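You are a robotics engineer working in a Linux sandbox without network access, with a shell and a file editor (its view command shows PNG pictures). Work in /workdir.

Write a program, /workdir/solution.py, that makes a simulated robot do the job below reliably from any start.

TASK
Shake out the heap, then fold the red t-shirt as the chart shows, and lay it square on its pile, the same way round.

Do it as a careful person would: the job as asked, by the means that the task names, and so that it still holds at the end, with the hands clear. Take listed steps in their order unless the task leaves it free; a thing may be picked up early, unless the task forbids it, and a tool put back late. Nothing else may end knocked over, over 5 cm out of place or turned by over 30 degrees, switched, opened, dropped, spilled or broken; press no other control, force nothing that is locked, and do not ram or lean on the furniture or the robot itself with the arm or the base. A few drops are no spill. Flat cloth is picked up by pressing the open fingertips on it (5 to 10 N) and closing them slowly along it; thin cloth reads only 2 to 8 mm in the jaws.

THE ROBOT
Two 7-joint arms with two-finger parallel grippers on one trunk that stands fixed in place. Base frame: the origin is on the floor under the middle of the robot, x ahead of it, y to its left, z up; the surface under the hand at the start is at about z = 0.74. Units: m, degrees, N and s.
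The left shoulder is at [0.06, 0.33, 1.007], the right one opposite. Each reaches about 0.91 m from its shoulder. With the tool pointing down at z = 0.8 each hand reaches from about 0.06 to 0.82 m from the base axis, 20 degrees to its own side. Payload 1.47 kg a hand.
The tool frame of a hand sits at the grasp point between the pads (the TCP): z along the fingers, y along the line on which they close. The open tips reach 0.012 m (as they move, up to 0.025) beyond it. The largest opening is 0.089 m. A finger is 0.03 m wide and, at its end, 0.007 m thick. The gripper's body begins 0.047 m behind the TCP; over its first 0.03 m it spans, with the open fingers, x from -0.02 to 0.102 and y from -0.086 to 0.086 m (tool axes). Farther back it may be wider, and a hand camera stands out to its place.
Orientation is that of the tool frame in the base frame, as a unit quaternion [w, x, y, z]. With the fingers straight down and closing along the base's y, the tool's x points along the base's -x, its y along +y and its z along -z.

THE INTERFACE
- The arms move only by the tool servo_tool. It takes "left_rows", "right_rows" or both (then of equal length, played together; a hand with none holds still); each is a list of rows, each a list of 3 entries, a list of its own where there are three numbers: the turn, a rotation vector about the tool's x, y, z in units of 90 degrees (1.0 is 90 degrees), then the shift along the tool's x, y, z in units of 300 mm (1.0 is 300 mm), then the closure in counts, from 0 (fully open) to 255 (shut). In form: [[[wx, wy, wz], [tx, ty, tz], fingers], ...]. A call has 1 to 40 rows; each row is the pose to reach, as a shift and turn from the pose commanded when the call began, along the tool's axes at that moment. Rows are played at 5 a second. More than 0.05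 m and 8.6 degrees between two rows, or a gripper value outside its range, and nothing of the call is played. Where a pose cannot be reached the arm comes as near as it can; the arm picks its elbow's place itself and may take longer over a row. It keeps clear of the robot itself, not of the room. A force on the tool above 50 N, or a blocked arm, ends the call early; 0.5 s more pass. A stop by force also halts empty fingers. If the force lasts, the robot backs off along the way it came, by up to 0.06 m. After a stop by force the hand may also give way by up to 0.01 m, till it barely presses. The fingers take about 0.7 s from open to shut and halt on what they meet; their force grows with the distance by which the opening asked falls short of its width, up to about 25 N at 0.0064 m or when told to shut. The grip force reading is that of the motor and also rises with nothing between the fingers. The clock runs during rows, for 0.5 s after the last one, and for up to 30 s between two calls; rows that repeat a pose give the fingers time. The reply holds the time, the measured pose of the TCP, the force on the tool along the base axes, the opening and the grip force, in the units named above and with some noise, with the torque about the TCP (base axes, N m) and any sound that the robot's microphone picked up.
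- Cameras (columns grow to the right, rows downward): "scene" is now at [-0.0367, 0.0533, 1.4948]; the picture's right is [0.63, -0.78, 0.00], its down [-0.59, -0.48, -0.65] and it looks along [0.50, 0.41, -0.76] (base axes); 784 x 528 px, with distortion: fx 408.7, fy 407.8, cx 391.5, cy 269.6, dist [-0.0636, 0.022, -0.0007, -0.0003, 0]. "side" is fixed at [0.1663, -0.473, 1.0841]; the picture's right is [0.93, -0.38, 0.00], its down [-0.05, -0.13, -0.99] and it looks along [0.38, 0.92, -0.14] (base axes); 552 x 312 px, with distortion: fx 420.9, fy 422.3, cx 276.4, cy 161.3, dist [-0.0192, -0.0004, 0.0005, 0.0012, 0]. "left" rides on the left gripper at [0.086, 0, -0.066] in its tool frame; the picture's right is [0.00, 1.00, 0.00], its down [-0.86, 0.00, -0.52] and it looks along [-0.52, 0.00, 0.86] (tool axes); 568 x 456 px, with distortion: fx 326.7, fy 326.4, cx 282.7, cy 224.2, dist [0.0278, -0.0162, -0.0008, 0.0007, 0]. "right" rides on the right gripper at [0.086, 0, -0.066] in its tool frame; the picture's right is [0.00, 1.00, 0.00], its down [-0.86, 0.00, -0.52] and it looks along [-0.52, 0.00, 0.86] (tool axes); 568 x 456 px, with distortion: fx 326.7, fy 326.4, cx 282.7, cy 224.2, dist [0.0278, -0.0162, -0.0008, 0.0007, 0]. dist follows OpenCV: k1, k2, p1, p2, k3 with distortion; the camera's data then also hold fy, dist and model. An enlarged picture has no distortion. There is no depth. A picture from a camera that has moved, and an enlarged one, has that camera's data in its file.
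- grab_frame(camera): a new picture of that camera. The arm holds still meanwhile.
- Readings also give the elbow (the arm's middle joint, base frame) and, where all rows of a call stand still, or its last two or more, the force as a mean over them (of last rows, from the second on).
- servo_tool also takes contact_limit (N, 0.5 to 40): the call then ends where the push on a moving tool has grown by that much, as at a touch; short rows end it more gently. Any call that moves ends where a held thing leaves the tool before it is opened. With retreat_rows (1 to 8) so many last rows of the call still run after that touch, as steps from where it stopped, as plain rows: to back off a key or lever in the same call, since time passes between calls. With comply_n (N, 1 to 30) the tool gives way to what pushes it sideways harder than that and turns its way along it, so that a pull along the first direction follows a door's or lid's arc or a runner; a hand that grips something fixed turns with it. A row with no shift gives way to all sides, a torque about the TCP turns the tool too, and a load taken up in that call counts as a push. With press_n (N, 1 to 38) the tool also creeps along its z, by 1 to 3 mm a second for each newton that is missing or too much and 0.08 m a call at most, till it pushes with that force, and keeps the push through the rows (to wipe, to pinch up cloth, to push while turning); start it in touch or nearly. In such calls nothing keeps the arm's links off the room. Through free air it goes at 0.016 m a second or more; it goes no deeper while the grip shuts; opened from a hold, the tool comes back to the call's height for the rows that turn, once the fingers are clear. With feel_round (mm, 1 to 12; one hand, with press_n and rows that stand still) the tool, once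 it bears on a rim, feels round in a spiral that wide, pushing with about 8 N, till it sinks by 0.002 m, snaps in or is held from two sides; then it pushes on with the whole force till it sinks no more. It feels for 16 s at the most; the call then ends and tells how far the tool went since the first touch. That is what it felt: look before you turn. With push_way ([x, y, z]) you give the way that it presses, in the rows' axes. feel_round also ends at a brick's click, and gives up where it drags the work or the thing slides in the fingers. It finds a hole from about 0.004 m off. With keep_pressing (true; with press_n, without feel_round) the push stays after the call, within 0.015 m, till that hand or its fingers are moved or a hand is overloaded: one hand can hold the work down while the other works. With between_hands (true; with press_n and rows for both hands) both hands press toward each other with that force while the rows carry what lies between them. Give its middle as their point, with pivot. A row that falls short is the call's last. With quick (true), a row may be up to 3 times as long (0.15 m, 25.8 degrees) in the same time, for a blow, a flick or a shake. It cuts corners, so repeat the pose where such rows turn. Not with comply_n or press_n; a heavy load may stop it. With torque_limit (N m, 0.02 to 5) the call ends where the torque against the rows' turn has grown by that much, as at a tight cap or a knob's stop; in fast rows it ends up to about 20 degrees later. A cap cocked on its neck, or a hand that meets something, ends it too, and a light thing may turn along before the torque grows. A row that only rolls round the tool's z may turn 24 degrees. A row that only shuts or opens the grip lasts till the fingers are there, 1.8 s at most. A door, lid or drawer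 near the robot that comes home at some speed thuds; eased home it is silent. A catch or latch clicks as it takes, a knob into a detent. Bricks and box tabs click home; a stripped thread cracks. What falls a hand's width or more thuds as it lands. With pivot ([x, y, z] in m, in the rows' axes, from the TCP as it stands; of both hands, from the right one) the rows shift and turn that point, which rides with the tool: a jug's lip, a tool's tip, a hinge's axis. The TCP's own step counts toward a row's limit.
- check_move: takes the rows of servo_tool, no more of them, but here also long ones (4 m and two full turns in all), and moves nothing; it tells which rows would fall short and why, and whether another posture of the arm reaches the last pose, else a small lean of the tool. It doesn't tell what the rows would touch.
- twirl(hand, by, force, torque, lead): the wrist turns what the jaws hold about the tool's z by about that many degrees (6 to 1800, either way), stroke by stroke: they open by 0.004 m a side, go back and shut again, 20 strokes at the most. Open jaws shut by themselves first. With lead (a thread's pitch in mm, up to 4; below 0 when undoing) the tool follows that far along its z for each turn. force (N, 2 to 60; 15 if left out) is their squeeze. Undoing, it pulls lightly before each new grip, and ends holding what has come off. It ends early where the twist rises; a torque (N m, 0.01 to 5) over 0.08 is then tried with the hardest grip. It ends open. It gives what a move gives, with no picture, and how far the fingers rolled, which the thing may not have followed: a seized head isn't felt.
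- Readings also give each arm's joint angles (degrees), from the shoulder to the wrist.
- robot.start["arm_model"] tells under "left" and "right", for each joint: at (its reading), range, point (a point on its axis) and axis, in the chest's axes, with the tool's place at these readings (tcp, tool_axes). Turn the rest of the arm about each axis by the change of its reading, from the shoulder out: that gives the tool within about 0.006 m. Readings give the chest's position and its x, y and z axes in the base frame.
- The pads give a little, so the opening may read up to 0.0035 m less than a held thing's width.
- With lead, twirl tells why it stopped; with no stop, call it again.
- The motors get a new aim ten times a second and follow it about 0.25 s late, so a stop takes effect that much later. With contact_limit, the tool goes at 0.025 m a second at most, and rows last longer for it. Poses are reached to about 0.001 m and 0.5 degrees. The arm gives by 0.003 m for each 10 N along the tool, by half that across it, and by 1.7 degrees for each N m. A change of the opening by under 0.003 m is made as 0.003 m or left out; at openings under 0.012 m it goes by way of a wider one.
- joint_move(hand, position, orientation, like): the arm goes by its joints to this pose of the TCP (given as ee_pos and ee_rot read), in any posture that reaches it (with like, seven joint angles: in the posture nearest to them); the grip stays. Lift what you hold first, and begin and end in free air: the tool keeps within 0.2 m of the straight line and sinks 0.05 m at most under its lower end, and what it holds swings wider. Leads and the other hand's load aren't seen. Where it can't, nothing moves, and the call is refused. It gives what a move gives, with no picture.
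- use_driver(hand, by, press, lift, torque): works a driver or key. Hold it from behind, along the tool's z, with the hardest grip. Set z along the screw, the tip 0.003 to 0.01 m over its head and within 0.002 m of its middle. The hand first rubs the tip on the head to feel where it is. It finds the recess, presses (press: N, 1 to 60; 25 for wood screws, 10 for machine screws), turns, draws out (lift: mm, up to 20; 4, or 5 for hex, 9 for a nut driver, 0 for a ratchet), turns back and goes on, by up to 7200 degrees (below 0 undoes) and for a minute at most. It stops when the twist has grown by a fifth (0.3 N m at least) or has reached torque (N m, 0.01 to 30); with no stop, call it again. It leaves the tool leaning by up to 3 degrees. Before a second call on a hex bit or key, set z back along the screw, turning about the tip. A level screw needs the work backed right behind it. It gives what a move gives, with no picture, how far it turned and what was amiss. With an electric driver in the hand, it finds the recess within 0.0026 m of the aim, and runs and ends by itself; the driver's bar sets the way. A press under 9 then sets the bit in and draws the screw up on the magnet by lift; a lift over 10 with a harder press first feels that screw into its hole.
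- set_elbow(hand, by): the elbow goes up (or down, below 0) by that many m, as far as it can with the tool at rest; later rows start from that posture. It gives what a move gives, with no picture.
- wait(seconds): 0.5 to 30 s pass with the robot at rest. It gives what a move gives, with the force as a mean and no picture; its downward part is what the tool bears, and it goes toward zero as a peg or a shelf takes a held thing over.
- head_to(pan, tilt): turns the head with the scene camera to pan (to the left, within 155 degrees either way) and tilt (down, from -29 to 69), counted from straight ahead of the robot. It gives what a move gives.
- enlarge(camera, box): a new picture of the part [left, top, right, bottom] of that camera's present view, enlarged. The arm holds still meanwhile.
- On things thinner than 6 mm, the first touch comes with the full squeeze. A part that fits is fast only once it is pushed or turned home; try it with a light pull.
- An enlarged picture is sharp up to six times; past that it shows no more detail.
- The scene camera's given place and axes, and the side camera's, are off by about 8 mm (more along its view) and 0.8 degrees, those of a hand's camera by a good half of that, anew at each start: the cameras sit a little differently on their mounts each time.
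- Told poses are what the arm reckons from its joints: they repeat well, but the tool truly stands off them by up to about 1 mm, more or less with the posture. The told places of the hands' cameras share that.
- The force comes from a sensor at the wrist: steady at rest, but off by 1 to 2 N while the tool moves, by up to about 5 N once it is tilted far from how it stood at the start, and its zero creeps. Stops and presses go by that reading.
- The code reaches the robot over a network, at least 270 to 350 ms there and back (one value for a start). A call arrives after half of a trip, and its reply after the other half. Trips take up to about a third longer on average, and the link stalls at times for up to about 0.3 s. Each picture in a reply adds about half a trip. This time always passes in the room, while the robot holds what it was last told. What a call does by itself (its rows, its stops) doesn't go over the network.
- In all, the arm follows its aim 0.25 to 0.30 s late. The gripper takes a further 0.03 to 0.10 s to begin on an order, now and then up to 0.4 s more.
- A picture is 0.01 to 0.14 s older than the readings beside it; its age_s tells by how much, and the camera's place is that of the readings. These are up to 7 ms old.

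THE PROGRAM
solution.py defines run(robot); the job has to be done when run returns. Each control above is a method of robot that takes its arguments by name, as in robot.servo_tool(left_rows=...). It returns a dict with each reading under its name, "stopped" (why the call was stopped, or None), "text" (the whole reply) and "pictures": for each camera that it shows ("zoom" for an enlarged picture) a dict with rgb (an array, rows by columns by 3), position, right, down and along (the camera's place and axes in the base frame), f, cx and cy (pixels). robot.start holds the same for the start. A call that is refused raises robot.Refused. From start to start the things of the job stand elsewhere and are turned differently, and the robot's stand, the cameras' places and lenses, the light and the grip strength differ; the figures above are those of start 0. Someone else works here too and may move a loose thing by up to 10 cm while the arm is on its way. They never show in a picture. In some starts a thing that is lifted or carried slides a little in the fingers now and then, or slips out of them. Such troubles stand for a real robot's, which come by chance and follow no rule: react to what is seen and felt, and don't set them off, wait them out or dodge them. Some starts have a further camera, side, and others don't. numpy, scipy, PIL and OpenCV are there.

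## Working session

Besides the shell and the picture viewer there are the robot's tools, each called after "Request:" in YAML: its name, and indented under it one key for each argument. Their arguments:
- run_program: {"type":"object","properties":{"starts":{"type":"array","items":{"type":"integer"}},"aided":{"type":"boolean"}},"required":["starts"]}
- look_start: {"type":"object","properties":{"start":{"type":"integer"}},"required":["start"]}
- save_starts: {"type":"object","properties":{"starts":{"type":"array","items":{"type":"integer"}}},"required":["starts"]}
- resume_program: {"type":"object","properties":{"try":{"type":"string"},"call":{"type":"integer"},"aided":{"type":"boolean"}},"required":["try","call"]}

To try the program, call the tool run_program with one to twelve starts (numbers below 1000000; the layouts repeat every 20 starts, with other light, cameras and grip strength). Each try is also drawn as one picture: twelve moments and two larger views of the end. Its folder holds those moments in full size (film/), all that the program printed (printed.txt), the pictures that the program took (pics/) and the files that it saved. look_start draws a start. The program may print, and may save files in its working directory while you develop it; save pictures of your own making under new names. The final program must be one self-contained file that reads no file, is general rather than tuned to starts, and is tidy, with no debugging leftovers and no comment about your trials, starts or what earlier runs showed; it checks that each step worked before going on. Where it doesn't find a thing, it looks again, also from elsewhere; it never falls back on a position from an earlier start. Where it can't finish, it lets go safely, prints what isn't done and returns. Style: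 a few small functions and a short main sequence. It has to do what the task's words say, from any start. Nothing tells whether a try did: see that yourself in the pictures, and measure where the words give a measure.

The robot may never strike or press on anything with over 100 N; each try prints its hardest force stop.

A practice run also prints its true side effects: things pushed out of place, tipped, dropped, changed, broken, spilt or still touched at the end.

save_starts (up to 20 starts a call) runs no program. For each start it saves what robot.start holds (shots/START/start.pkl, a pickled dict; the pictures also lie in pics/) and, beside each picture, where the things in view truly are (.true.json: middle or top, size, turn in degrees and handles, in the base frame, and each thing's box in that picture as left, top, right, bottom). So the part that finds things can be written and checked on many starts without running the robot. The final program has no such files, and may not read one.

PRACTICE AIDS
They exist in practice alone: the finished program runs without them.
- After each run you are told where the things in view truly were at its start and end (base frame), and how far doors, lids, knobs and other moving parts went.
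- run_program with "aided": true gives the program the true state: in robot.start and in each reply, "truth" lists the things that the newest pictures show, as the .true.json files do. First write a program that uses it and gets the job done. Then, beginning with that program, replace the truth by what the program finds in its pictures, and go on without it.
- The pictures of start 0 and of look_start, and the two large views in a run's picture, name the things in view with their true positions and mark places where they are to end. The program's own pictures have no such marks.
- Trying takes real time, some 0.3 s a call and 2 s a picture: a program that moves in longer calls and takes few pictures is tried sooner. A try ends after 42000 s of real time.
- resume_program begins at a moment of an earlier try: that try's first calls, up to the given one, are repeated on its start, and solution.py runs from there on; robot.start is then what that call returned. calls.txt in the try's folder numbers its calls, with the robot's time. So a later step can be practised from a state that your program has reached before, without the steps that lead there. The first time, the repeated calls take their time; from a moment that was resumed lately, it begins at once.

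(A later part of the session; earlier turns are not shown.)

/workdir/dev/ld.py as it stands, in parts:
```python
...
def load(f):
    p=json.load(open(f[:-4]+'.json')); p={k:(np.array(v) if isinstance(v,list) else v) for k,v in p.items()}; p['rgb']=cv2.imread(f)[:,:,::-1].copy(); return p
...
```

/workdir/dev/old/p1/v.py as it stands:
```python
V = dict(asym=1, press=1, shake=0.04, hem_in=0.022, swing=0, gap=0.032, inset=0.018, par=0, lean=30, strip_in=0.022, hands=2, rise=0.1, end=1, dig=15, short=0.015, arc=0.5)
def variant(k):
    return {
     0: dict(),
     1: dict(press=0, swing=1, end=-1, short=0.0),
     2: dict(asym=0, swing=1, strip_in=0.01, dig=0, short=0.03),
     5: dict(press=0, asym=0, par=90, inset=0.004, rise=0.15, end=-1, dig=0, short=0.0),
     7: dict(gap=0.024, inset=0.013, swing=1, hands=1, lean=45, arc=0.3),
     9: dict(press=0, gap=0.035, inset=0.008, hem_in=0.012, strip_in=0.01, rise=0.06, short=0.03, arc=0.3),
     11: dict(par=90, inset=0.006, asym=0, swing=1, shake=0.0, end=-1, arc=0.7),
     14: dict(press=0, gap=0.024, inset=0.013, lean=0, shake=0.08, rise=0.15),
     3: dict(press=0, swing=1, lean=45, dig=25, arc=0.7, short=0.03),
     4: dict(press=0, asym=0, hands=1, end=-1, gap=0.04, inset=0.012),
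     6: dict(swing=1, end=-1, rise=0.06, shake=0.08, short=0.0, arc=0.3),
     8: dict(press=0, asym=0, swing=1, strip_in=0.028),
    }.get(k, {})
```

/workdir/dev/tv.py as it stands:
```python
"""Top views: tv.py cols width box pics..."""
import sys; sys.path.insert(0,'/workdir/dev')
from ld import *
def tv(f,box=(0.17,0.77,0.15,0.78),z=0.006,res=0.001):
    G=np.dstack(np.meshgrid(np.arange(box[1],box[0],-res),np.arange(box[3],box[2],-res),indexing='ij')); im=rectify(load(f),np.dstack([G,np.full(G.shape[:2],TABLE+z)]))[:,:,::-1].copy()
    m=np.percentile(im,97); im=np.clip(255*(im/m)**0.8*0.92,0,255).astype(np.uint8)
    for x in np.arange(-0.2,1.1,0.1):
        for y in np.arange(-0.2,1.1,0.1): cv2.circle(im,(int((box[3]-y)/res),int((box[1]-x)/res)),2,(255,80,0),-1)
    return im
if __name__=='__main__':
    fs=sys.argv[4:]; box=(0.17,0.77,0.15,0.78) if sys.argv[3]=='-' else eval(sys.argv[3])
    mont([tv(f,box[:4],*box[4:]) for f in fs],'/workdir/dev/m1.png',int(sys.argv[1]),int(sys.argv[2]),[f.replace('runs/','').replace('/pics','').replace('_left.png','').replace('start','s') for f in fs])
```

```bash
cd /workdir; cat dev/p/c_job.py; cat dev/p/z_dev.py; cat dev/p/v.py
```

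```text
# ---------------------------------------------------------------- handling cloth

# A point on the cloth's edge, and the bearing from there into the cloth.
Spot = namedtuple('Spot', 'xy inward')
# The fingers' opening, how far in the inner one lands, the cloth's thickness there, and the lean toward the cloth.
Pinch = namedtuple('Pinch', 'gap depth thick tilt')


def heading_for(hand, spot):
    """A wrist heading that closes the fingers across the edge, or level if the hand must lean to get there."""
    natural = radial(hand, spot.xy)
    crosswise = wrap(spot.inward + 90 - natural, 180)
    lean = abs(lean_needed(hand, np.r_[spot.xy, TABLE]))
    limit = np.degrees(np.arcsin(min(1.0, 0.06 / max(np.sin(np.radians(lean)), 1e-3))))
    return natural + np.clip(crosswise, -limit, limit)


class Hold:
    """Cloth pinched by one hand or both."""

    def __init__(self, arms, spots, pinch):
        self.arms, self.hands = arms, list(spots)
        self.heading = {hand: heading_for(hand, spot) for hand, spot in spots.items()}
        self.width, self.line = self.span([spot.xy for spot in spots.values()])
        self.splay = 13.0 * (0 < self.width < 0.22)
        self.take(spots, pinch)
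        missed = {hand: spot for hand, spot in spots.items() if not arms.holds(hand)}
        if missed:
            log('MISSED', list(missed), pinch)  # DEV
            self.take(missed, pinch._replace(gap=pinch.gap + 0.01, depth=pinch.depth + 0.014))
        self.width = self.span([arms.at[hand].tip[:2] for hand in self.hands])[0]
        self.check()

    @staticmethod
    def span(points):
        return norm(points[0] - points[-1]), bearing(points[0] - points[-1])

    def one(self, hand, xy, height, turn=0.0, lean=(0.0, 0.0), gap=0.0):
        lean = np.asarray(lean) - SIGN[hand] * self.splay * unit(self.line + turn)
        return pose(hand, xy, height, self.heading[hand] + turn, gap, bearing(lean), norm(lean))

    def both(self, middle, height, line, lean=(0.0, 0.0), **pace):
        """A leg that brings the middle of the held edge there, with line as the bearing from right hand to left."""
        return {**{hand: self.one(hand, middle + SIGN[hand] * self.width / 2 * unit(line), height, wrap(line - self.line), lean)
                   for hand in self.hands}, **pace}

    def middle(self):
        return np.mean([self.arms.at[hand].tip[:2] for hand in self.hands], 0)

    def take(self, spots, pinch):
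        """Presses the open fingertips on the edge and slides the outer finger up to the inner one."""
        arms = self.arms

        def leg(level, **pace):
            return {**{hand: self.one(hand, spot.xy + (pinch.depth - pinch.gap / 2) * unit(spot.inward), height, 0,
                                      pinch.tilt * unit(spot.inward), pinch.gap)
                       for (hand, spot), height in zip(spots.items(), level)}, **pace}

        level = np.full(len(spots), pinch.thick)
        arms.move(leg(level + 0.13, speed=0.5), leg(level + 0.04), leg(level + 0.014, rows=2), {'rows': 1})
        arms.resync(spots)
        free = np.array([arms.force(hand)[2] for hand in spots])
        for _ in range(4):
            arms.move(leg(level, rows=2))
            push = [arms.force(hand)[2] for hand in spots] - free
            level += np.clip((push - 8) / 3000, -0.0025, 0.006)
            if push.min() > 1.5:
                break
        shut = {}
        for hand, pressed in leg(level).items():
            closing = pressed.rot.apply([0, 1, 0])
            shut[hand] = shifted(pressed, closing * (closing[:2] @ unit(spots[hand].inward)) * pinch.gap / 2, 0.0)
        arms.move(leg(level), {**shut, 'rows': 3})

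    def check(self):
        if not all(self.arms.holds(hand) for hand in self.hands):
            raise Setback('the cloth is not in the fingers')

    def carry(self, *legs, speed=0.22):
        self.arms.move(*legs, speed=speed)
        self.check()


def let_go(arms, hands=HANDS, gap=0.03, sweep=(0.0, 0.0)):
    """Opens the fingers, sweeps the held edge out flat, and rises."""
    def leg(by, back=0.0, **pace):
        now = {hand: arms.at[hand] for hand in hands}
        return {**{hand: shifted(p, by + p.rot.apply([0, 0, -back]) + [0, 0, gap / 2 * abs(p.rot.as_matrix()[2, 1])], gap)
                   for hand, p in now.items()}, **pace}

    up = max(0.02, TABLE + 0.11 - min(arms.at[hand].tip[2] for hand in hands))
    arms.move(leg(np.zeros(3), rows=2), {'rows': 1}, leg(np.r_[sweep, 0], speed=0.08), leg(np.r_[sweep, 0.01], 0.035), leg(np.r_[sweep, up], 0.035))


def assign(spots, way=65):
    """Gives two spots to the hands: to the left one that which lies farther that way."""
    return dict(zip(HANDS, sorted(spots, key=lambda spot: -spot.xy @ unit(way))))


# ---------------------------------------------------------------- shaking out and spreading

SHAKING_PLACE = np.array([0.42, 0.4])


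def lift_and_shake(hold, line, height, widest):
    """Lifts the cloth clear, draws it out between the hands and shakes it."""
    arms = hold.arms
    hold.carry(hold.both(hold.middle(), 0.12, hold.line),
               hold.both((hold.middle() + SHAKING_PLACE) / 2, 0.3, hold.line + wrap(line - hold.line) / 3),
               hold.both(SHAKING_PLACE, height, line), speed=0.33)
    hold.splay = 0.0
    while hold.width < widest:
        hold.width = min(widest, hold.width + np.clip(0.35 - hold.width, 0.03, 0.07))
        hold.carry(hold.both(SHAKING_PLACE, height, line))
        if (arms.force('right') - arms.force('left'))[:2] @ unit(line) > 2.6:
            hold.width -= 0.025
            break
    high, low = hold.both(SHAKING_PLACE, height, line), hold.both(SHAKING_PLACE + 0.02 * unit(line - 90), height - 0.08, line)
    hold.carry(high, *[low, high] * 3, {'rows': 2}, speed=0.7)


def shake_by_ends(arms, mask):
    """Shakes the shirt by its two farthest ends and lays it so that the part that hung lowest lies open."""
    spots = [Spot(end, bearing(PLAN[mask & (norm(PLAN - end) < 0.04)].mean(0) - end)) for end in find_ends(border(mask))]
    hold = Hold(arms, assign(spots), Pinch(*V['cuff'], 0.004, 0))
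    lift_and_shake(hold, 78, 0.46, 0.46)
    track = Frame(np.array([0.29, 0.48]), -12)
    hold.carry(*[hold.both(track.world((s, 0)), height, 78) for s, height in ((0.0, 0.36), (0.0, 0.3), (0.17, 0.14), (0.29, 0.03))], speed=0.3)
    let_go(arms, gap=0.05)


def hem_spots(hem):
    frame = Frame(hem[0], bearing(hem[1] - hem[0]))
    return [Spot(frame.world((s, 0.002)), frame.angle + 90) for s in (0.02, norm(hem[1] - hem[0]) - 0.02)]


def lay_crosswise(hold):
    """Lays the hem pointing away from the robot, so that the hands can change corners."""
    path = (((0.46, 0.4), 0.4, 35, 30), ((0.46, 0.42), 0.28, 5, 45), ((0.45, 0.44), 0.16, 0, 45), ((0.44, 0.35), 0.055, 0, 35), ((0.44, 0.3), 0.01, 0, 18))
    hold.carry(*[{**hold.both(np.array(xy), height, line), 'right': hold.both(np.array(xy), height, line, (0, lean))['right']}
                 for xy, height, line, lean in path], speed=0.3)
    let_go(hold.arms)


def lay_flat(hold, place):
    """Lets the collar touch down at the place and lays the shirt away from the robot."""
    def leg(s, height):
        return hold.both(place.world((s, 0)), height, place.angle + 90)

    hold.carry(leg(-0.01, 0.45), {'rows': 2}, leg(-0.01, 0.4), leg(0.2, 0.19), leg(0.35, 0.045), leg(0.425 - V['hem'][1], 0.0065), speed=0.25)
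    let_go(hold.arms, sweep=V['hem_sweep'] * unit(place.angle))


def smooth_sleeves(arms, frame):
    """Strokes outward just over each sleeve, which turns back what has flopped onto it."""
    for hand in HANDS[::-1]:
        gap, low = V['plough'][hand == 'right']
        if not low: continue  # DEV
        start, end = frame.world(np.array([(0.09, 0.075), (0.14, 0.205)]) * [1, SIGN[hand]])

        def leg(xy, height, **pace):
            return {hand: pose(hand, xy, height, radial(hand, start), gap), **pace}

        arms.move(leg(start, 0.13, speed=0.5), leg(start, 0.04), leg(start, 0.015, rows=2), {'rows': 1})
        arms.resync([hand])
        arms.move(leg(start, low, rows=2), leg((start + end) / 2, low, speed=0.1))  # DEV
        arms.move(leg(end, low, speed=0.1), leg(end, 0.13), {'right': PARKED, 'speed': 0.5})


def folding_place(pile):
    """Where the spread shirt keeps clear of the pile and both hands reach its ends."""
    off_pile = -depth(area_of(rectangle(*pile[:2])))
    for y in np.arange(0.45, 0.56, 0.005):
        place = Frame(np.array([0.235, y]), -16.0)
        if sample(off_pile, place.world(along(OUTLINE))).min() > 0.05:
            break
    return place


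def spread(arms, eyes):
    """Shakes the shirt out till it lies flat and face down; gives its frame and mask."""
    swap = False
    for _ in range(6):
        mask = eyes.shirt()
        hem = find_hem(border(mask))
        try:
            if hem is None:
                log('STEP ends')  # DEV
                shake_by_ends(arms, mask)
                continue
            log('STEP hem, swap', swap)  # DEV
            hold = Hold(arms, assign(hem_spots(hem), 180 if swap else 65), Pinch(*V['hem'], 0.003, V['hem_tilt']))
            place = folding_place(eyes.pile)
            lift_and_shake(hold, place.angle + 90, 0.52, 0.26)
            swap = eyes.print_faces_robot()
            if swap:
                lay_crosswise(hold)
                continue
            lay_flat(hold, place)
        except Setback as why:
            log('SETBACK', why)  # DEV
            swap = False
            let_go(arms)
            continue
        log('STEP laid')  # DEV
        mask = eyes.shirt()
        frame = fit_outline(mask, along(OUTLINE), place)
        log('place', place, 'frame', frame, 'missing', (-depth(mask))[area_of(frame.world(OUTLINE))].max())  # DEV
        peek(arms, 'side')  # DEV
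        smooth_sleeves(arms, frame)
        log('STEP smoothed')  # DEV
        mask = eyes.shirt()
        peek(arms, 'side')  # DEV
        return fit_outline(mask, along(OUTLINE), frame), mask
    raise Setback('the shirt does not lie flat')


# ---------------------------------------------------------------- folding

HALF_WIDTH = 0.085


def fold_over(hold, goal, rise, height, lean, sweep):
    """Carries the held edge in an arc to the goal and lets go."""
    start = hold.middle()
    onward = unit(bearing(goal - start))
    hold.carry(*[hold.both(start + (goal - start) * (1 - np.cos(t)) / 2, 0.003 + (height - 0.003) * t / np.pi + rise * np.sin(t), hold.line,
                           -onward * lean * t / np.pi) for t in np.linspace(0, np.pi, 7)[1:]], speed=0.2)
    let_go(hold.arms, hold.hands, sweep=sweep * onward)


def fold_in(arms, frame, edge, to):
    """Folds the point on the shirt's edge over the nearer side line, to where its mirror image (to) belongs."""
    side, pinch = np.sign(edge[1]), Pinch(*V['side'], 0.003, 0)
    hold = Hold(arms, {'left': Spot(frame.world(edge), frame.angle - 90 * side)}, pinch)
    flap = max(abs(to[1]) - pinch.depth - HALF_WIDTH - V['short'], 0.025)
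    log('fold_in', edge, to, 'flap', flap)  # DEV
    fold_over(hold, frame.world((to[0], side * (HALF_WIDTH - flap))), 0.01 + V['arc'] * flap, *V['side_drop'])


def widths(mask, frame):  # DEV
    own = frame.own(PLAN[mask])  # DEV
    for k in (1, -1): log('   widths', k, [round(1000 * float((own[np.abs(own[:, 0] - s) < 0.003, 1] * k).max(initial=0))) for s in np.arange(0.03, 0.43, 0.03)], 'ends', own[:, 0].min().round(3), own[:, 0].max().round(3))  # DEV


def fold_sides(arms, eyes, frame, mask):
    for side in (1, -1):
        log('STEP side', side, frame)  # DEV
        length = edge_from(mask, frame, (0.3, 0.1 * side), 0)[0]
        cuff = edge_from(mask, frame, (0.118, 0.0), 90 * side)
        if abs(cuff[1]) > HALF_WIDTH + 0.025:
            fold_in(arms, frame, cuff, cuff + [V['shift'], 0])
            mask = eyes.shirt()
        own = frame.own(border(mask))
        corner = own[np.argmax(own @ [1, side])]
        fold_in(arms, frame, edge_from(mask, frame, (corner[0] - 0.017, 0.0), 90 * side), (length - 0.017, HEM[1]))
        mask = eyes.shirt()
        if side > 0:
            frame = fit_outline(mask, [point for point in along(OUTLINE) if point[1] < 0.06], frame)
        widths(mask, frame)  # DEV
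    return frame, mask


def end_spots(mask, frame, end):
    """Spots near the two corners of the folded shirt's far (end 1) or near (end -1) edge."""
    own = frame.own(PLAN[mask])
    last = own[own[:, 0] * end > (own[:, 0] * end).max() - 0.07]
    right, left = np.percentile(last[:, 1], [1, 99])
    way = 90 - 90 * end
    spots = {hand: Spot(frame.world(edge_from(mask, frame, (0.1, out), way)), frame.angle + way + 180)
             for hand, out in zip(HANDS, (left - 0.025, right + 0.025))}
    log('spots', [frame.own(s.xy) for s in spots.values()])  # DEV
    return spots


def fold_hem(arms, frame, mask):
    pinch = Pinch(*V['strip'], 0.005, 0)
    hold = Hold(arms, end_spots(mask, frame, 1), pinch)
    fold_over(hold, frame.world((V['hem_at'] + pinch.depth, 0.0)), V['rise'], *V['strip_drop'])


def turn_onto_pile(arms, pile, frame, mask):
    end = V['end']
    own = frame.own(PLAN[mask])
    hold = Hold(arms, end_spots(mask, frame, end), Pinch(*V['packet']))
    start, centre = hold.middle(), (own.min(0) + own.max(0)) / 2
    held, half = frame.own(start) - centre, np.ptp(own[:, 0]) / 2
    hang, inward = half + abs(held[0]), -end * unit(frame.angle)
    height, lean, sweep = V['packet_drop']
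    log('packet', own.min(0), own.max(0), 'held', held, 'hang', hang)  # DEV

    def leg(s, height, lean=0.0):
        return hold.both(pile.frame.world((end * s, held[1])), pile.height + height, pile.frame.angle + hold.line - frame.angle, end * lean * unit(pile.frame.angle))

    hold.carry(hold.both(start + 0.015 * inward, 0.07, hold.line), hold.both(start + 0.08 * inward, 0.19, hold.line),
               hold.both(start + 0.1 * inward, 0.31, hold.line), leg(half + 0.01, hang + 0.05), {'rows': 2})
    for camera in ('scene', 'side'): peek(arms, camera)  # DEV
    hold.carry(leg(half + 0.01, hang), leg(half - 0.42 * hang, 0.75 * hang, lean / 3), leg(half - 0.8 * hang, 0.35 * hang, lean * 2 / 3),
               leg(half - hang, height, lean), speed=0.16)
    peek(arms, 'side')  # DEV
    let_go(arms, gap=0.04, sweep=-end * sweep * unit(pile.frame.angle))


def run(robot):
    V.update(variant(layout(robot))); log(V)  # DEV
    arms = Arms(robot)
    eyes = Eyes(arms)
    try:
        arms.jump('right', PARKED)
        arms.jump('left', eyes.viewpoint(np.array([0.4, 0.2]), 0.62))
        robot.head_to(pan=38, tilt=45)
        eyes.find_pile()
        frame, mask = spread(arms, eyes)
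        frame, mask = fold_sides(arms, eyes, frame, mask)
        peek(arms, 'side')  # DEV
        log('STEP hem fold')  # DEV
        fold_hem(arms, frame, mask)
        mask = eyes.shirt((0.38, 0.42), 0.5, 0.01)
        peek(arms, 'side')  # DEV
        log('STEP turn')  # DEV
        turn_onto_pile(arms, eyes.pile, frame, mask)
        log('STEP end')  # DEV
        eyes.picture(eyes.viewpoint(eyes.pile.frame.origin, 0.45))
        for camera in ('scene', 'side'): peek(arms, camera)  # DEV
    except Exception as why:
        print('Not done:', str(why)[:100])
        import traceback; log('SETBACK', traceback.format_exc())  # DEV
        try:  # DEV
            let_go(arms)
            eyes.shirt()  # DEV
        except Exception: pass  # DEV

import time as _time
LOG = open('log.txt', 'w'); T0 = _time.time()
np.set_printoptions(precision=3, suppress=True, linewidth=220)
def log(*a): print(*a, file=LOG); LOG.flush()
TRUTH = {}
def truth_of(r):
    t = next((t for t in r.get('truth', []) if t['name'] == 'red t-shirt'), None)
    if t: TRUTH.update(t); log('      truth', t['own_corners'], 'neck', t['neck'], 'open', t['lies_open'], 'top', t['top_z'], {k: v for k, v in t.items() if k not in ('own_corners', 'neck', 'lies_open', 'top_z', 'name', 'centre', 'corners', 'box')})
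def note(arms, path, call, astray):
    s = arms.state
    log(f"  t{s['time']} r{_time.time()-T0:.0f} n{len(path)}", {k: v for k, v in call.items() if 'rows' not in k} or '', *[f"|{h[0]} {arms.measured(h).tip} e{norm(arms.measured(h).tip-arms.at[h].tip)*1000:.0f} F{s[h+'_ft_force']} o{s[h+'_opening']} q{[round(q) for q in s[h+'_joint angles']]}" for h in path[0]])
    if s['stopped']: log('    STOP', s['stopped'][:160])
    elif astray: log('    ASTRAY', s['text'][:700].replace('\n', ' / '))
LAYOUT = [[0.3899,0.455],[0.4393,0.4784],[0.3562,0.533],[0.3687,0.524],[0.3942,0.5019],[0.3609,0.5366],[0.4407,0.4849],[0.3447,0.5318],[0.437,0.4698],[0.3772,0.4017],[0.3888,0.5323],[0.366,0.525],[0.3856,0.5089],[0.3537,0.5339],[0.4116,0.4905],[0.349,0.4554],[0.4111,0.44],[0.3214,0.4474],[0.3551,0.3989],[0.3615,0.4357]]
def layout(robot): return int(np.argmin(np.linalg.norm(np.array(LAYOUT) - robot.start['left_ee_pos'][:2], axis=1)))
def peek(arms, camera):
    if camera in arms.robot.start['pictures']: truth_of(arms.robot.grab_frame(camera=camera))
V = dict(cuff=(0.035, 0.036), hem=(0.024, 0.026), hem_tilt=0, hem_sweep=0.035, plough=((0.045, 0.0065), (0.045, 0.0065)),
         side=(0.024, 0.025), short=0.005, arc=0.5, shift=0.01, side_drop=(0.011, 0, 0.0), strip=(0.032, 0.033), hem_at=0.018, rise=0.14, strip_drop=(0.016, 0, 0.03),
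         end=-1, packet=(0.048, 0.044, 0.004, 8), packet_drop=(0.016, 0, 0.04))
O, C = 0.045, 0.0
def variant(k):
    return {
     0: dict(),
     1: dict(hem=(0.02, 0.022), hem_sweep=0, plough=((C, 0.0065), (C, 0.0065)), side_drop=(0.011, 0, 0.02), packet_drop=(0.012, 35, 0.0)),
     2: dict(hem_sweep=0, plough=((O, 0.0085), (C, 0.0085)), shift=0.0, strip_drop=(0.016, 0, 0), packet=(0.04, 0.036, 0.006, 0), packet_drop=(0.014, 0, 0.0)),
     5: dict(hem=(0.03, 0.02), hem_tilt=8, plough=((O, 0.005), (C, 0.005)), side=(0.02, 0.02), side_drop=(0.008, 25, 0), end=1, packet=(0.045, 0.035, 0.006, 12), packet_drop=(0.016, 0, 0.035)),
     7: dict(hem=(0.024, 0.017), hem_sweep=0, plough=((C, 0.005), (O, 0.005)), arc=0.8, strip=(0.026, 0.027), packet=(0.04, 0.036, 0.004, 8), packet_drop=(0.02, 0, 0.04)),
     9: dict(hem=(0.03, 0.034), plough=((0.03, 0.0065), (0.03, 0.0065)), shift=0.02, side_drop=(0.011, 0, 0.02), strip_drop=(0.012, 25, 0), hem_at=0.008, packet_drop=(0.012, 25, 0.0)),
     11: dict(cuff=(0.03, 0.032), plough=((0, 0), (0, 0)), side=(0.024, 0.018), end=1, packet=(0.04, 0.03, 0.006, 20), packet_drop=(0.012, 22, 0.0)),
     14: dict(hem=(0.02, 0.022), plough=((C, 0.0085), (O, 0.0085)), arc=0.8, short=0.0, rise=0.1, hem_at=0.008, packet=(0.055, 0.05, 0.006, 0)),
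     3: dict(hem=(0.026, 0.028), side_drop=(0.008, 25, 0), strip=(0.026, 0.027), packet_drop=(0.012, 35, 0.0)),
     4: dict(plough=((C, 0.0065), (C, 0.0065)), side_drop=(0.011, 0, 0.02), end=1, packet=(0.045, 0.04, 0.008, 0), packet_drop=(0.014, 0, 0.04)),
     13: dict(plough=((0.06, 0.0065), (0.06, 0.0065)), short=0.012, packet=(0.04, 0.03, 0.003, 10)),
     8: dict(hem=(0.02, 0.022), shift=0.0, arc=0.8, strip_drop=(0.02, 0, 0.03), packet=(0.04, 0.036, 0.006, 0)),
    }.get(k, {})
```

```bash
cd /workdir; ls runs | tail -15; cat dev/st.py | head -60; python3 dev/st.py 010 "laid+0,side 1+0,side 1+1,side -1+0,side -1+1,hem fold+0" 6 300 - 5,2,1,4
```

```text
009_start7
009_start8
009_start9
010_start0
010_start1
010_start11
010_start13
010_start14
010_start2
010_start3
010_start4
010_start5
010_start7
010_start8
010_start9
"""st.py run stepA,stepB cols width box [starts]: top views of the left pictures that follow the given STEP marks (index offsets with +n)."""
import sys,re; sys.path.insert(0,'/workdir/dev')
from tv import *
def steps(d):
    """[(step name, picture)] for each left picture, named by the last STEP before it."""
    pics=sorted(glob.glob(d+'/pics/*_left.png'))[1:]; out=[]; name='start'; n=0
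    for l in open(d+'/log.txt'):
        if l.startswith('STEP'): name=re.sub(r' Frame.*','',l[5:].strip()); n=0
        if l.startswith('PIC') and pics: out.append((f'{name}+{n}',pics.pop(0))); n+=1
    return out
if __name__=='__main__':
    run,names,cols,w,box=sys.argv[1:6]; box=(0.17,0.77,0.15,0.78) if box=='-' else eval(box)
    ds=[f'runs/{run}_start{s}' for s in sys.argv[6].split(',')] if len(sys.argv)>6 else sorted(glob.glob(f'runs/{run}_start*'),key=lambda d:int(d.split('start')[1]))
    ims=[];labs=[]
    for d in ds:
        S=dict(steps(d))
        for n in names.split(','):
            ims.append(tv(S[n],box[:4],*box[4:]) if n in S else np.zeros((int((box[1]-box[0])*1000),int((box[3]-box[2])*1000),3),np.uint8)); labs.append(d.split('start')[1]+' '+n)
    mont(ims,'/workdir/dev/m1.png',int(cols),int(w),labs)
```

View /workdir/dev/m1.png

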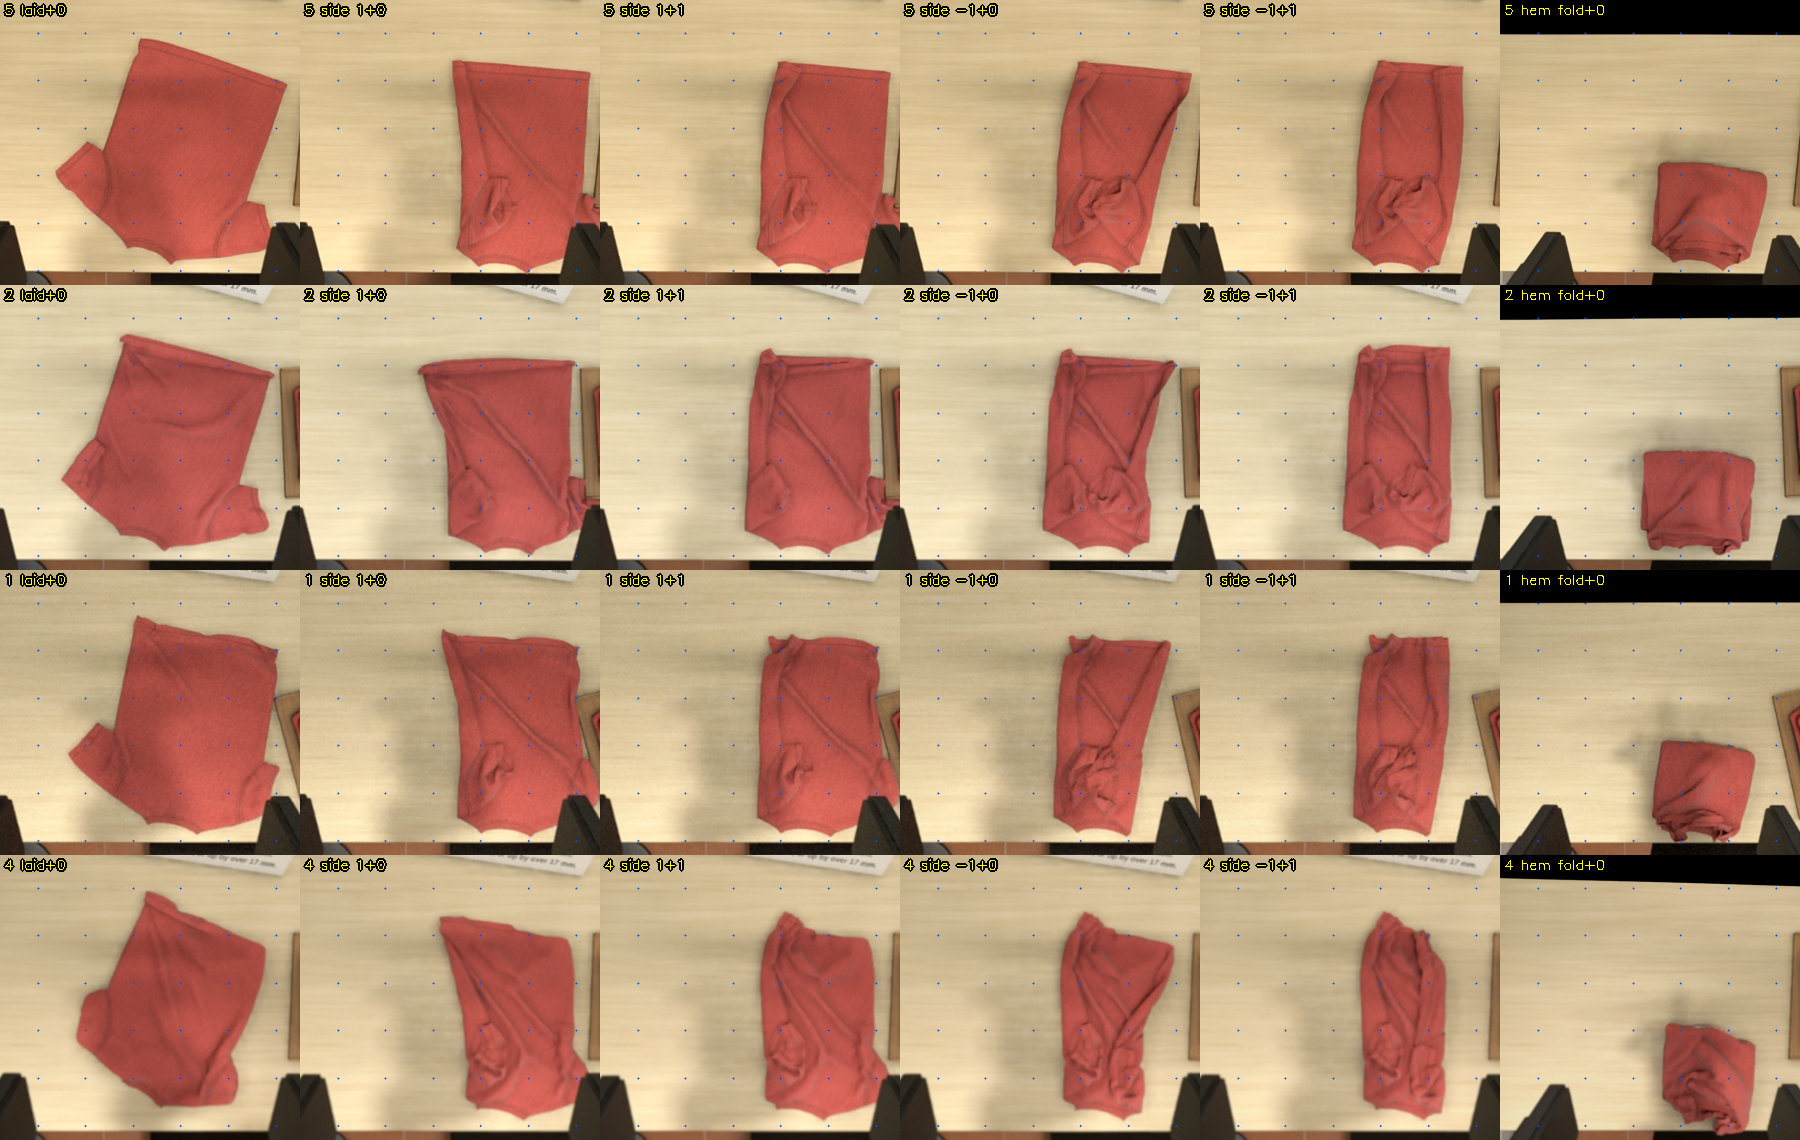

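```bash
cd /workdir; for s in 5 2 1 4 9 7 0 14; do echo "== $s"; grep -E "widths|fold_in|^STEP side|^packet|^spots" runs/010_start$s/log.txt | cut -c1-200; done; python3 - <<'E'
import pickle
s=pickle.load(open('shots/0/start.pkl','rb'))
for j in s['arm_model']['left'] if isinstance(s['arm_model']['left'],list) else s['arm_model']['left'].items(): print(str(j)[:900])
E
```

```text
== 5
STEP side 1 Frame(origin=array([0.206, 0.369]), angle=np.float64(-6.303858398569279))
fold_in [0.118 0.221] [0.128 0.221] flap 0.111
fold_in [0.402 0.135] (np.float64(0.40499999999999997), np.float64(0.15)) flap 0.04
   widths 1 [97, 95, 95, 98, 98, 100, 103, 103, 102, 102, 100, 94, 89, 83] ends -0.007 0.429
   widths -1 [128, 134, 224, 236, 181, 151, 152, 150, 150, 149, 149, 149, 148, 148] ends -0.007 0.429
STEP side -1 Frame(origin=array([0.203, 0.354]), angle=np.float64(-4.4981490617230095))
fold_in [ 0.118 -0.236] [ 0.128 -0.236] flap 0.126
fold_in [ 0.403 -0.149] (np.float64(0.407), np.float64(0.15)) flap 0.04
   widths 1 [107, 107, 105, 106, 106, 111, 111, 109, 110, 108, 104, 99, 93, 85] ends -0.006 0.431
   widths -1 [78, 84, 91, 93, 97, 101, 102, 102, 101, 101, 99, 96, 92, 90] ends -0.006 0.431
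spots [array([0.429, 0.067]), array([ 0.43 , -0.066])]
spots [array([0.214, 0.081]), array([ 0.209, -0.089])]
packet [ 0.002 -0.118] [0.219 0.111] held [ 0.067 -0.001] hang 0.17564674909086217
== 2
STEP side 1 Frame(origin=array([0.189, 0.366]), angle=np.float64(-1.2592370510590731))
fold_in [0.118 0.173] [0.118 0.173] flap 0.05800000000000002
fold_in [0.383 0.159] (np.float64(0.407), np.float64(0.15)) flap 0.034999999999999996
   widths 1 [42, 99, 100, 97, 98, 98, 99, 100, 99, 100, 97, 90, 87, 82] ends 0.014 0.436
   widths -1 [104, 167, 190, 221, 190, 155, 156, 153, 152, 149, 149, 148, 147, 152] ends 0.014 0.436
STEP side -1 Frame(origin=array([0.192, 0.373]), angle=np.float64(-2.036332293828064))
fold_in [ 0.118 -0.218] [ 0.118 -0.218] flap 0.103
fold_in [ 0.399 -0.153] (np.float64(0.409), np.float64(0.15)) flap 0.034999999999999996
   widths 1 [42, 103, 104, 103, 100, 100, 101, 102, 101, 100, 99, 92, 89, 86] ends 0.014 0.448
   widths -1 [94, 117, 116, 119, 116, 113, 112, 113, 112, 110, 107, 104, 101, 102] ends 0.014 0.448
spots [array([0.44 , 0.061]), array([ 0.445, -0.076])]
spots [array([0.018, 0.078]), array([ 0.026, -0.086])]
packet [ 0.014 -0.121] [0.226 0.109] held [-0.064 -0.002] hang 0.1701025692217198
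== 1
STEP side 1 Frame(origin=array([0.207, 0.369]), angle=np.float64(-4.867022446791672))
fold_in [0.118 0.22 ] [0.128 0.22 ] flap 0.105
fold_in [0.401 0.142] (np.float64(0.39899999999999997), np.float64(0.15)) flap 0.034999999999999996
   widths 1 [71, 81, 81, 82, 82, 84, 89, 91, 91, 91, 92, 90, 79, 40] ends 0.009 0.426
   widths -1 [118, 136, 208, 212, 199, 181, 169, 162, 156, 147, 149, 151, 142, 124] ends 0.009 0.426
STEP side -1 Frame(origin=array([0.206, 0.368]), angle=np.float64(-4.441673320156452))
fold_in [ 0.118 -0.212] [ 0.128 -0.212] flap 0.09699999999999999
fold_in [ 0.403 -0.126] (np.float64(0.40599999999999997), np.float64(0.15)) flap 0.034999999999999996
   widths 1 [77, 87, 89, 90, 90, 90, 94, 95, 95, 93, 94, 92, 77, 81] ends 0.011 0.426
   widths -1 [76, 78, 82, 85, 89, 89, 90, 92, 92, 89, 87, 87, 84, 80] ends 0.011 0.426
spots [array([0.413, 0.06 ]), array([ 0.426, -0.059])]
spots [array([0.013, 0.061]), array([ 0.002, -0.066])]
packet [-0.009 -0.111] [0.199 0.092] held [-0.048  0.002] hang 0.15187998606524436
== 4
STEP side 1 Frame(origin=array([0.226, 0.365]), angle=np.float64(-5.124949672472765))
fold_in [0.118 0.189] [0.128 0.189] flap 0.074
fold_in [0.383 0.154] (np.float64(0.38799999999999996), np.float64(0.15)) flap 0.034999999999999996
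   widths 1 [54, 74, 72, 72, 76, 78, 82, 82, 85, 85, 83, 77, 65, 47] ends 0.002 0.434
   widths -1 [140, 164, 182, 168, 146, 150, 150, 150, 149, 151, 147, 141, 31, 0] ends 0.002 0.434
STEP side -1 Frame(origin=array([0.216, 0.356]), angle=np.float64(-0.08159276660694345))
fold_in [ 0.118 -0.168] [ 0.128 -0.168] flap 0.05300000000000001
fold_in [ 0.346 -0.148] (np.float64(0.363), np.float64(0.15)) flap 0.034999999999999996
   widths 1 [56, 78, 76, 74, 80, 80, 82, 82, 85, 85, 83, 77, 67, 49] ends 0.002 0.434
   widths -1 [82, 88, 88, 82, 88, 88, 88, 88, 87, 89, 83, 59, 53, 0] ends 0.002 0.434
spots [array([0.423, 0.046]), array([ 0.39 , -0.028])]
spots [array([0.196, 0.049]), array([ 0.164, -0.081])]
packet [-0.036 -0.108] [0.2   0.082] held [ 0.058 -0.003] hang 0.1762514871063015
== 9
STEP side 1 Frame(origin=array([0.19 , 0.306]), angle=np.float64(5.751086806849476))
fold_in [0.118 0.167] [0.138 0.167] flap 0.05200000000000001
fold_in [0.396 0.152] (np.float64(0.40599999999999997), np.float64(0.15)) flap 0.034999999999999996
   widths 1 [0, 47, 51, 58, 68, 71, 75, 78, 80, 81, 81, 74, 69, 25] ends 0.029 0.425
   widths -1 [106, 129, 195, 192, 187, 181, 172, 166, 159, 153, 148, 148, 149, 149] ends 0.029 0.425
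STEP side -1 Frame(origin=array([0.2 , 0.36]), angle=np.float64(-2.7791034998486763))
fold_in [ 0.118 -0.193] [ 0.138 -0.193] flap 0.078
fold_in [ 0.375 -0.162] (np.float64(0.407), np.float64(0.15)) flap 0.034999999999999996
   widths 1 [0, 70, 81, 88, 94, 93, 95, 96, 94, 91, 93, 84, 80, 73] ends 0.034 0.438
   widths -1 [0, 55, 69, 78, 82, 87, 88, 90, 87, 85, 80, 74, 67, 57] ends 0.034 0.438
spots [array([0.416, 0.055]), array([ 0.437, -0.041])]
== 7
STEP side 1 Frame(origin=array([0.2  , 0.375]), angle=np.float64(-2.286057042486931))
fold_in [0.118 0.178] [0.128 0.178] flap 0.06299999999999999
fold_in [0.396 0.165] (np.float64(0.408), np.float64(0.15)) flap 0.034999999999999996
   widths 1 [69, 98, 99, 92, 97, 98, 97, 96, 93, 90, 87, 86, 87, 87] ends -0.0 0.431
   widths -1 [131, 146, 235, 220, 201, 152, 151, 150, 149, 150, 144, 145, 148, 81] ends -0.0 0.431
STEP side -1 Frame(origin=array([0.198, 0.362]), angle=np.float64(2.0620788660644163))
fold_in [ 0.118 -0.22 ] [ 0.128 -0.22 ] flap 0.105
fold_in [ 0.363 -0.139] (np.float64(0.39799999999999996), np.float64(0.15)) flap 0.034999999999999996
   widths 1 [69, 98, 99, 92, 97, 96, 97, 96, 93, 90, 89, 88, 90, 92] ends 0.002 0.432
   widths -1 [85, 96, 95, 94, 93, 92, 93, 90, 87, 84, 82, 85, 86, 81] ends 0.002 0.432
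spots [array([0.429, 0.064]), array([ 0.432, -0.059])]
spots [array([0.022, 0.071]), array([ 0.02 , -0.074])]
packet [ 0.006 -0.106] [0.225 0.104] held [-0.063 -0.006] hang 0.17272843128331328
== 0
STEP side 1 Frame(origin=array([0.417, 0.506]), angle=np.float64(-83.03796733515117))
fold_in [0.118 0.195] [0.128 0.195] flap 0.08
fold_in [0.312 0.109] (np.float64(0.308), np.float64(0.15)) flap 0.034999999999999996
   widths 1 [86, 89, 88, 87, 90, 91, 90, 89, 84, 83, 0, 0, 0, 0] ends -0.003 0.352
   widths -1 [151, 164, 175, 187, 199, 193, 202, 198, 189, 148, 145, 0, 0, 0] ends -0.003 0.352
STEP side -1 Frame(origin=array([0.419, 0.503]), angle=np.float64(-84.2392248508638))
fold_in [ 0.118 -0.185] [ 0.128 -0.185] flap 0.06999999999999999
fold_in [ 0.321 -0.147] (np.float64(0.31), np.float64(0.15)) flap 0.034999999999999996
   widths 1 [88, 91, 90, 89, 90, 93, 92, 89, 86, 83, 0, 0, 0, 0] ends 0.012 0.335
   widths -1 [53, 58, 55, 56, 109, 120, 127, 130, 127, 116, 109, 0, 0, 0] ends 0.012 0.335
spots [array([0.323, 0.057]), array([ 0.334, -0.096])]
spots [array([0.013, 0.083]), array([ 0.028, -0.068])]
packet [ 0.01  -0.119] [0.183 0.115] held [-0.04   0.016] hang 0.1256649365123539
== 14
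STEP side 1 Frame(origin=array([0.205, 0.299]), angle=np.float64(3.2831133583389596))
fold_in [0.118 0.185] [0.128 0.185] flap 0.075
fold_in [0.407 0.147] (np.float64(0.411), np.float64(0.15)) flap 0.039999999999999994
   widths 1 [81, 88, 89, 90, 91, 92, 94, 93, 92, 91, 84, 77, 78, 79] ends -0.0 0.432
   widths -1 [129, 150, 173, 171, 164, 157, 156, 153, 150, 149, 148, 147, 146, 127] ends -0.0 0.432
STEP side -1 Frame(origin=array([0.202, 0.308]), angle=np.float64(2.0859570329388406))
fold_in [ 0.118 -0.171] [ 0.128 -0.171] flap 0.06100000000000001
fold_in [ 0.391 -0.153] (np.float64(0.40399999999999997), np.float64(0.15)) flap 0.039999999999999994
   widths 1 [81, 88, 89, 90, 91, 92, 94, 93, 92, 91, 84, 77, 80, 83] ends 0.002 0.435
   widths -1 [99, 98, 97, 103, 104, 105, 104, 103, 102, 101, 98, 93, 90, 87] ends 0.002 0.435
spots [array([0.433, 0.054]), array([ 0.434, -0.063])]
spots [array([0.006, 0.056]), array([-0.003, -0.079])]
packet [-0.022 -0.128] [0.206 0.091] held [-0.052  0.002] hang 0.16641793081384726
('at', [-34.02, -25.07, 10.53, 124.47, 4.51, 80.21, 154.74])
('range', [[-175.0, 175.0], [-116.0, 118.0], [-175.0, 175.0], [-3.0, 181.0], [-175.0, 175.0], [-95.0, 178.0], [-175.0, 175.0]])
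('point', [[0.06, 0.33, 0.0], [0.06, 0.33, 0.0], [-0.0429, 0.2605, 0.2654], [0.0012, 0.2788, 0.2873], [0.321, 0.4227, 0.3055], [0.321, 0.4227, 0.3055], [0.3898, 0.4551, 0.2085]])
('axis', [[0.0, 0.0, -1.0], [-0.5594, 0.8289, 0.0], [0.3512, 0.237, -0.9058], [-0.4128, 0.9075, 0.0774], [-0.8916, -0.42, 0.1692], [-0.4262, 0.9046, -0.0002], [-0.0008, -0.0002, 1.0]])
('slides', [False, False, False, False, False, False, False])
('tcp', [0.39, 0.4551, 0.0587])
('tool_axes', [[-1.0, 0.0007, -0.0009], [0.0007, 1.0, 0.0002], [0.0008, 0.0002, -1.0]])
```

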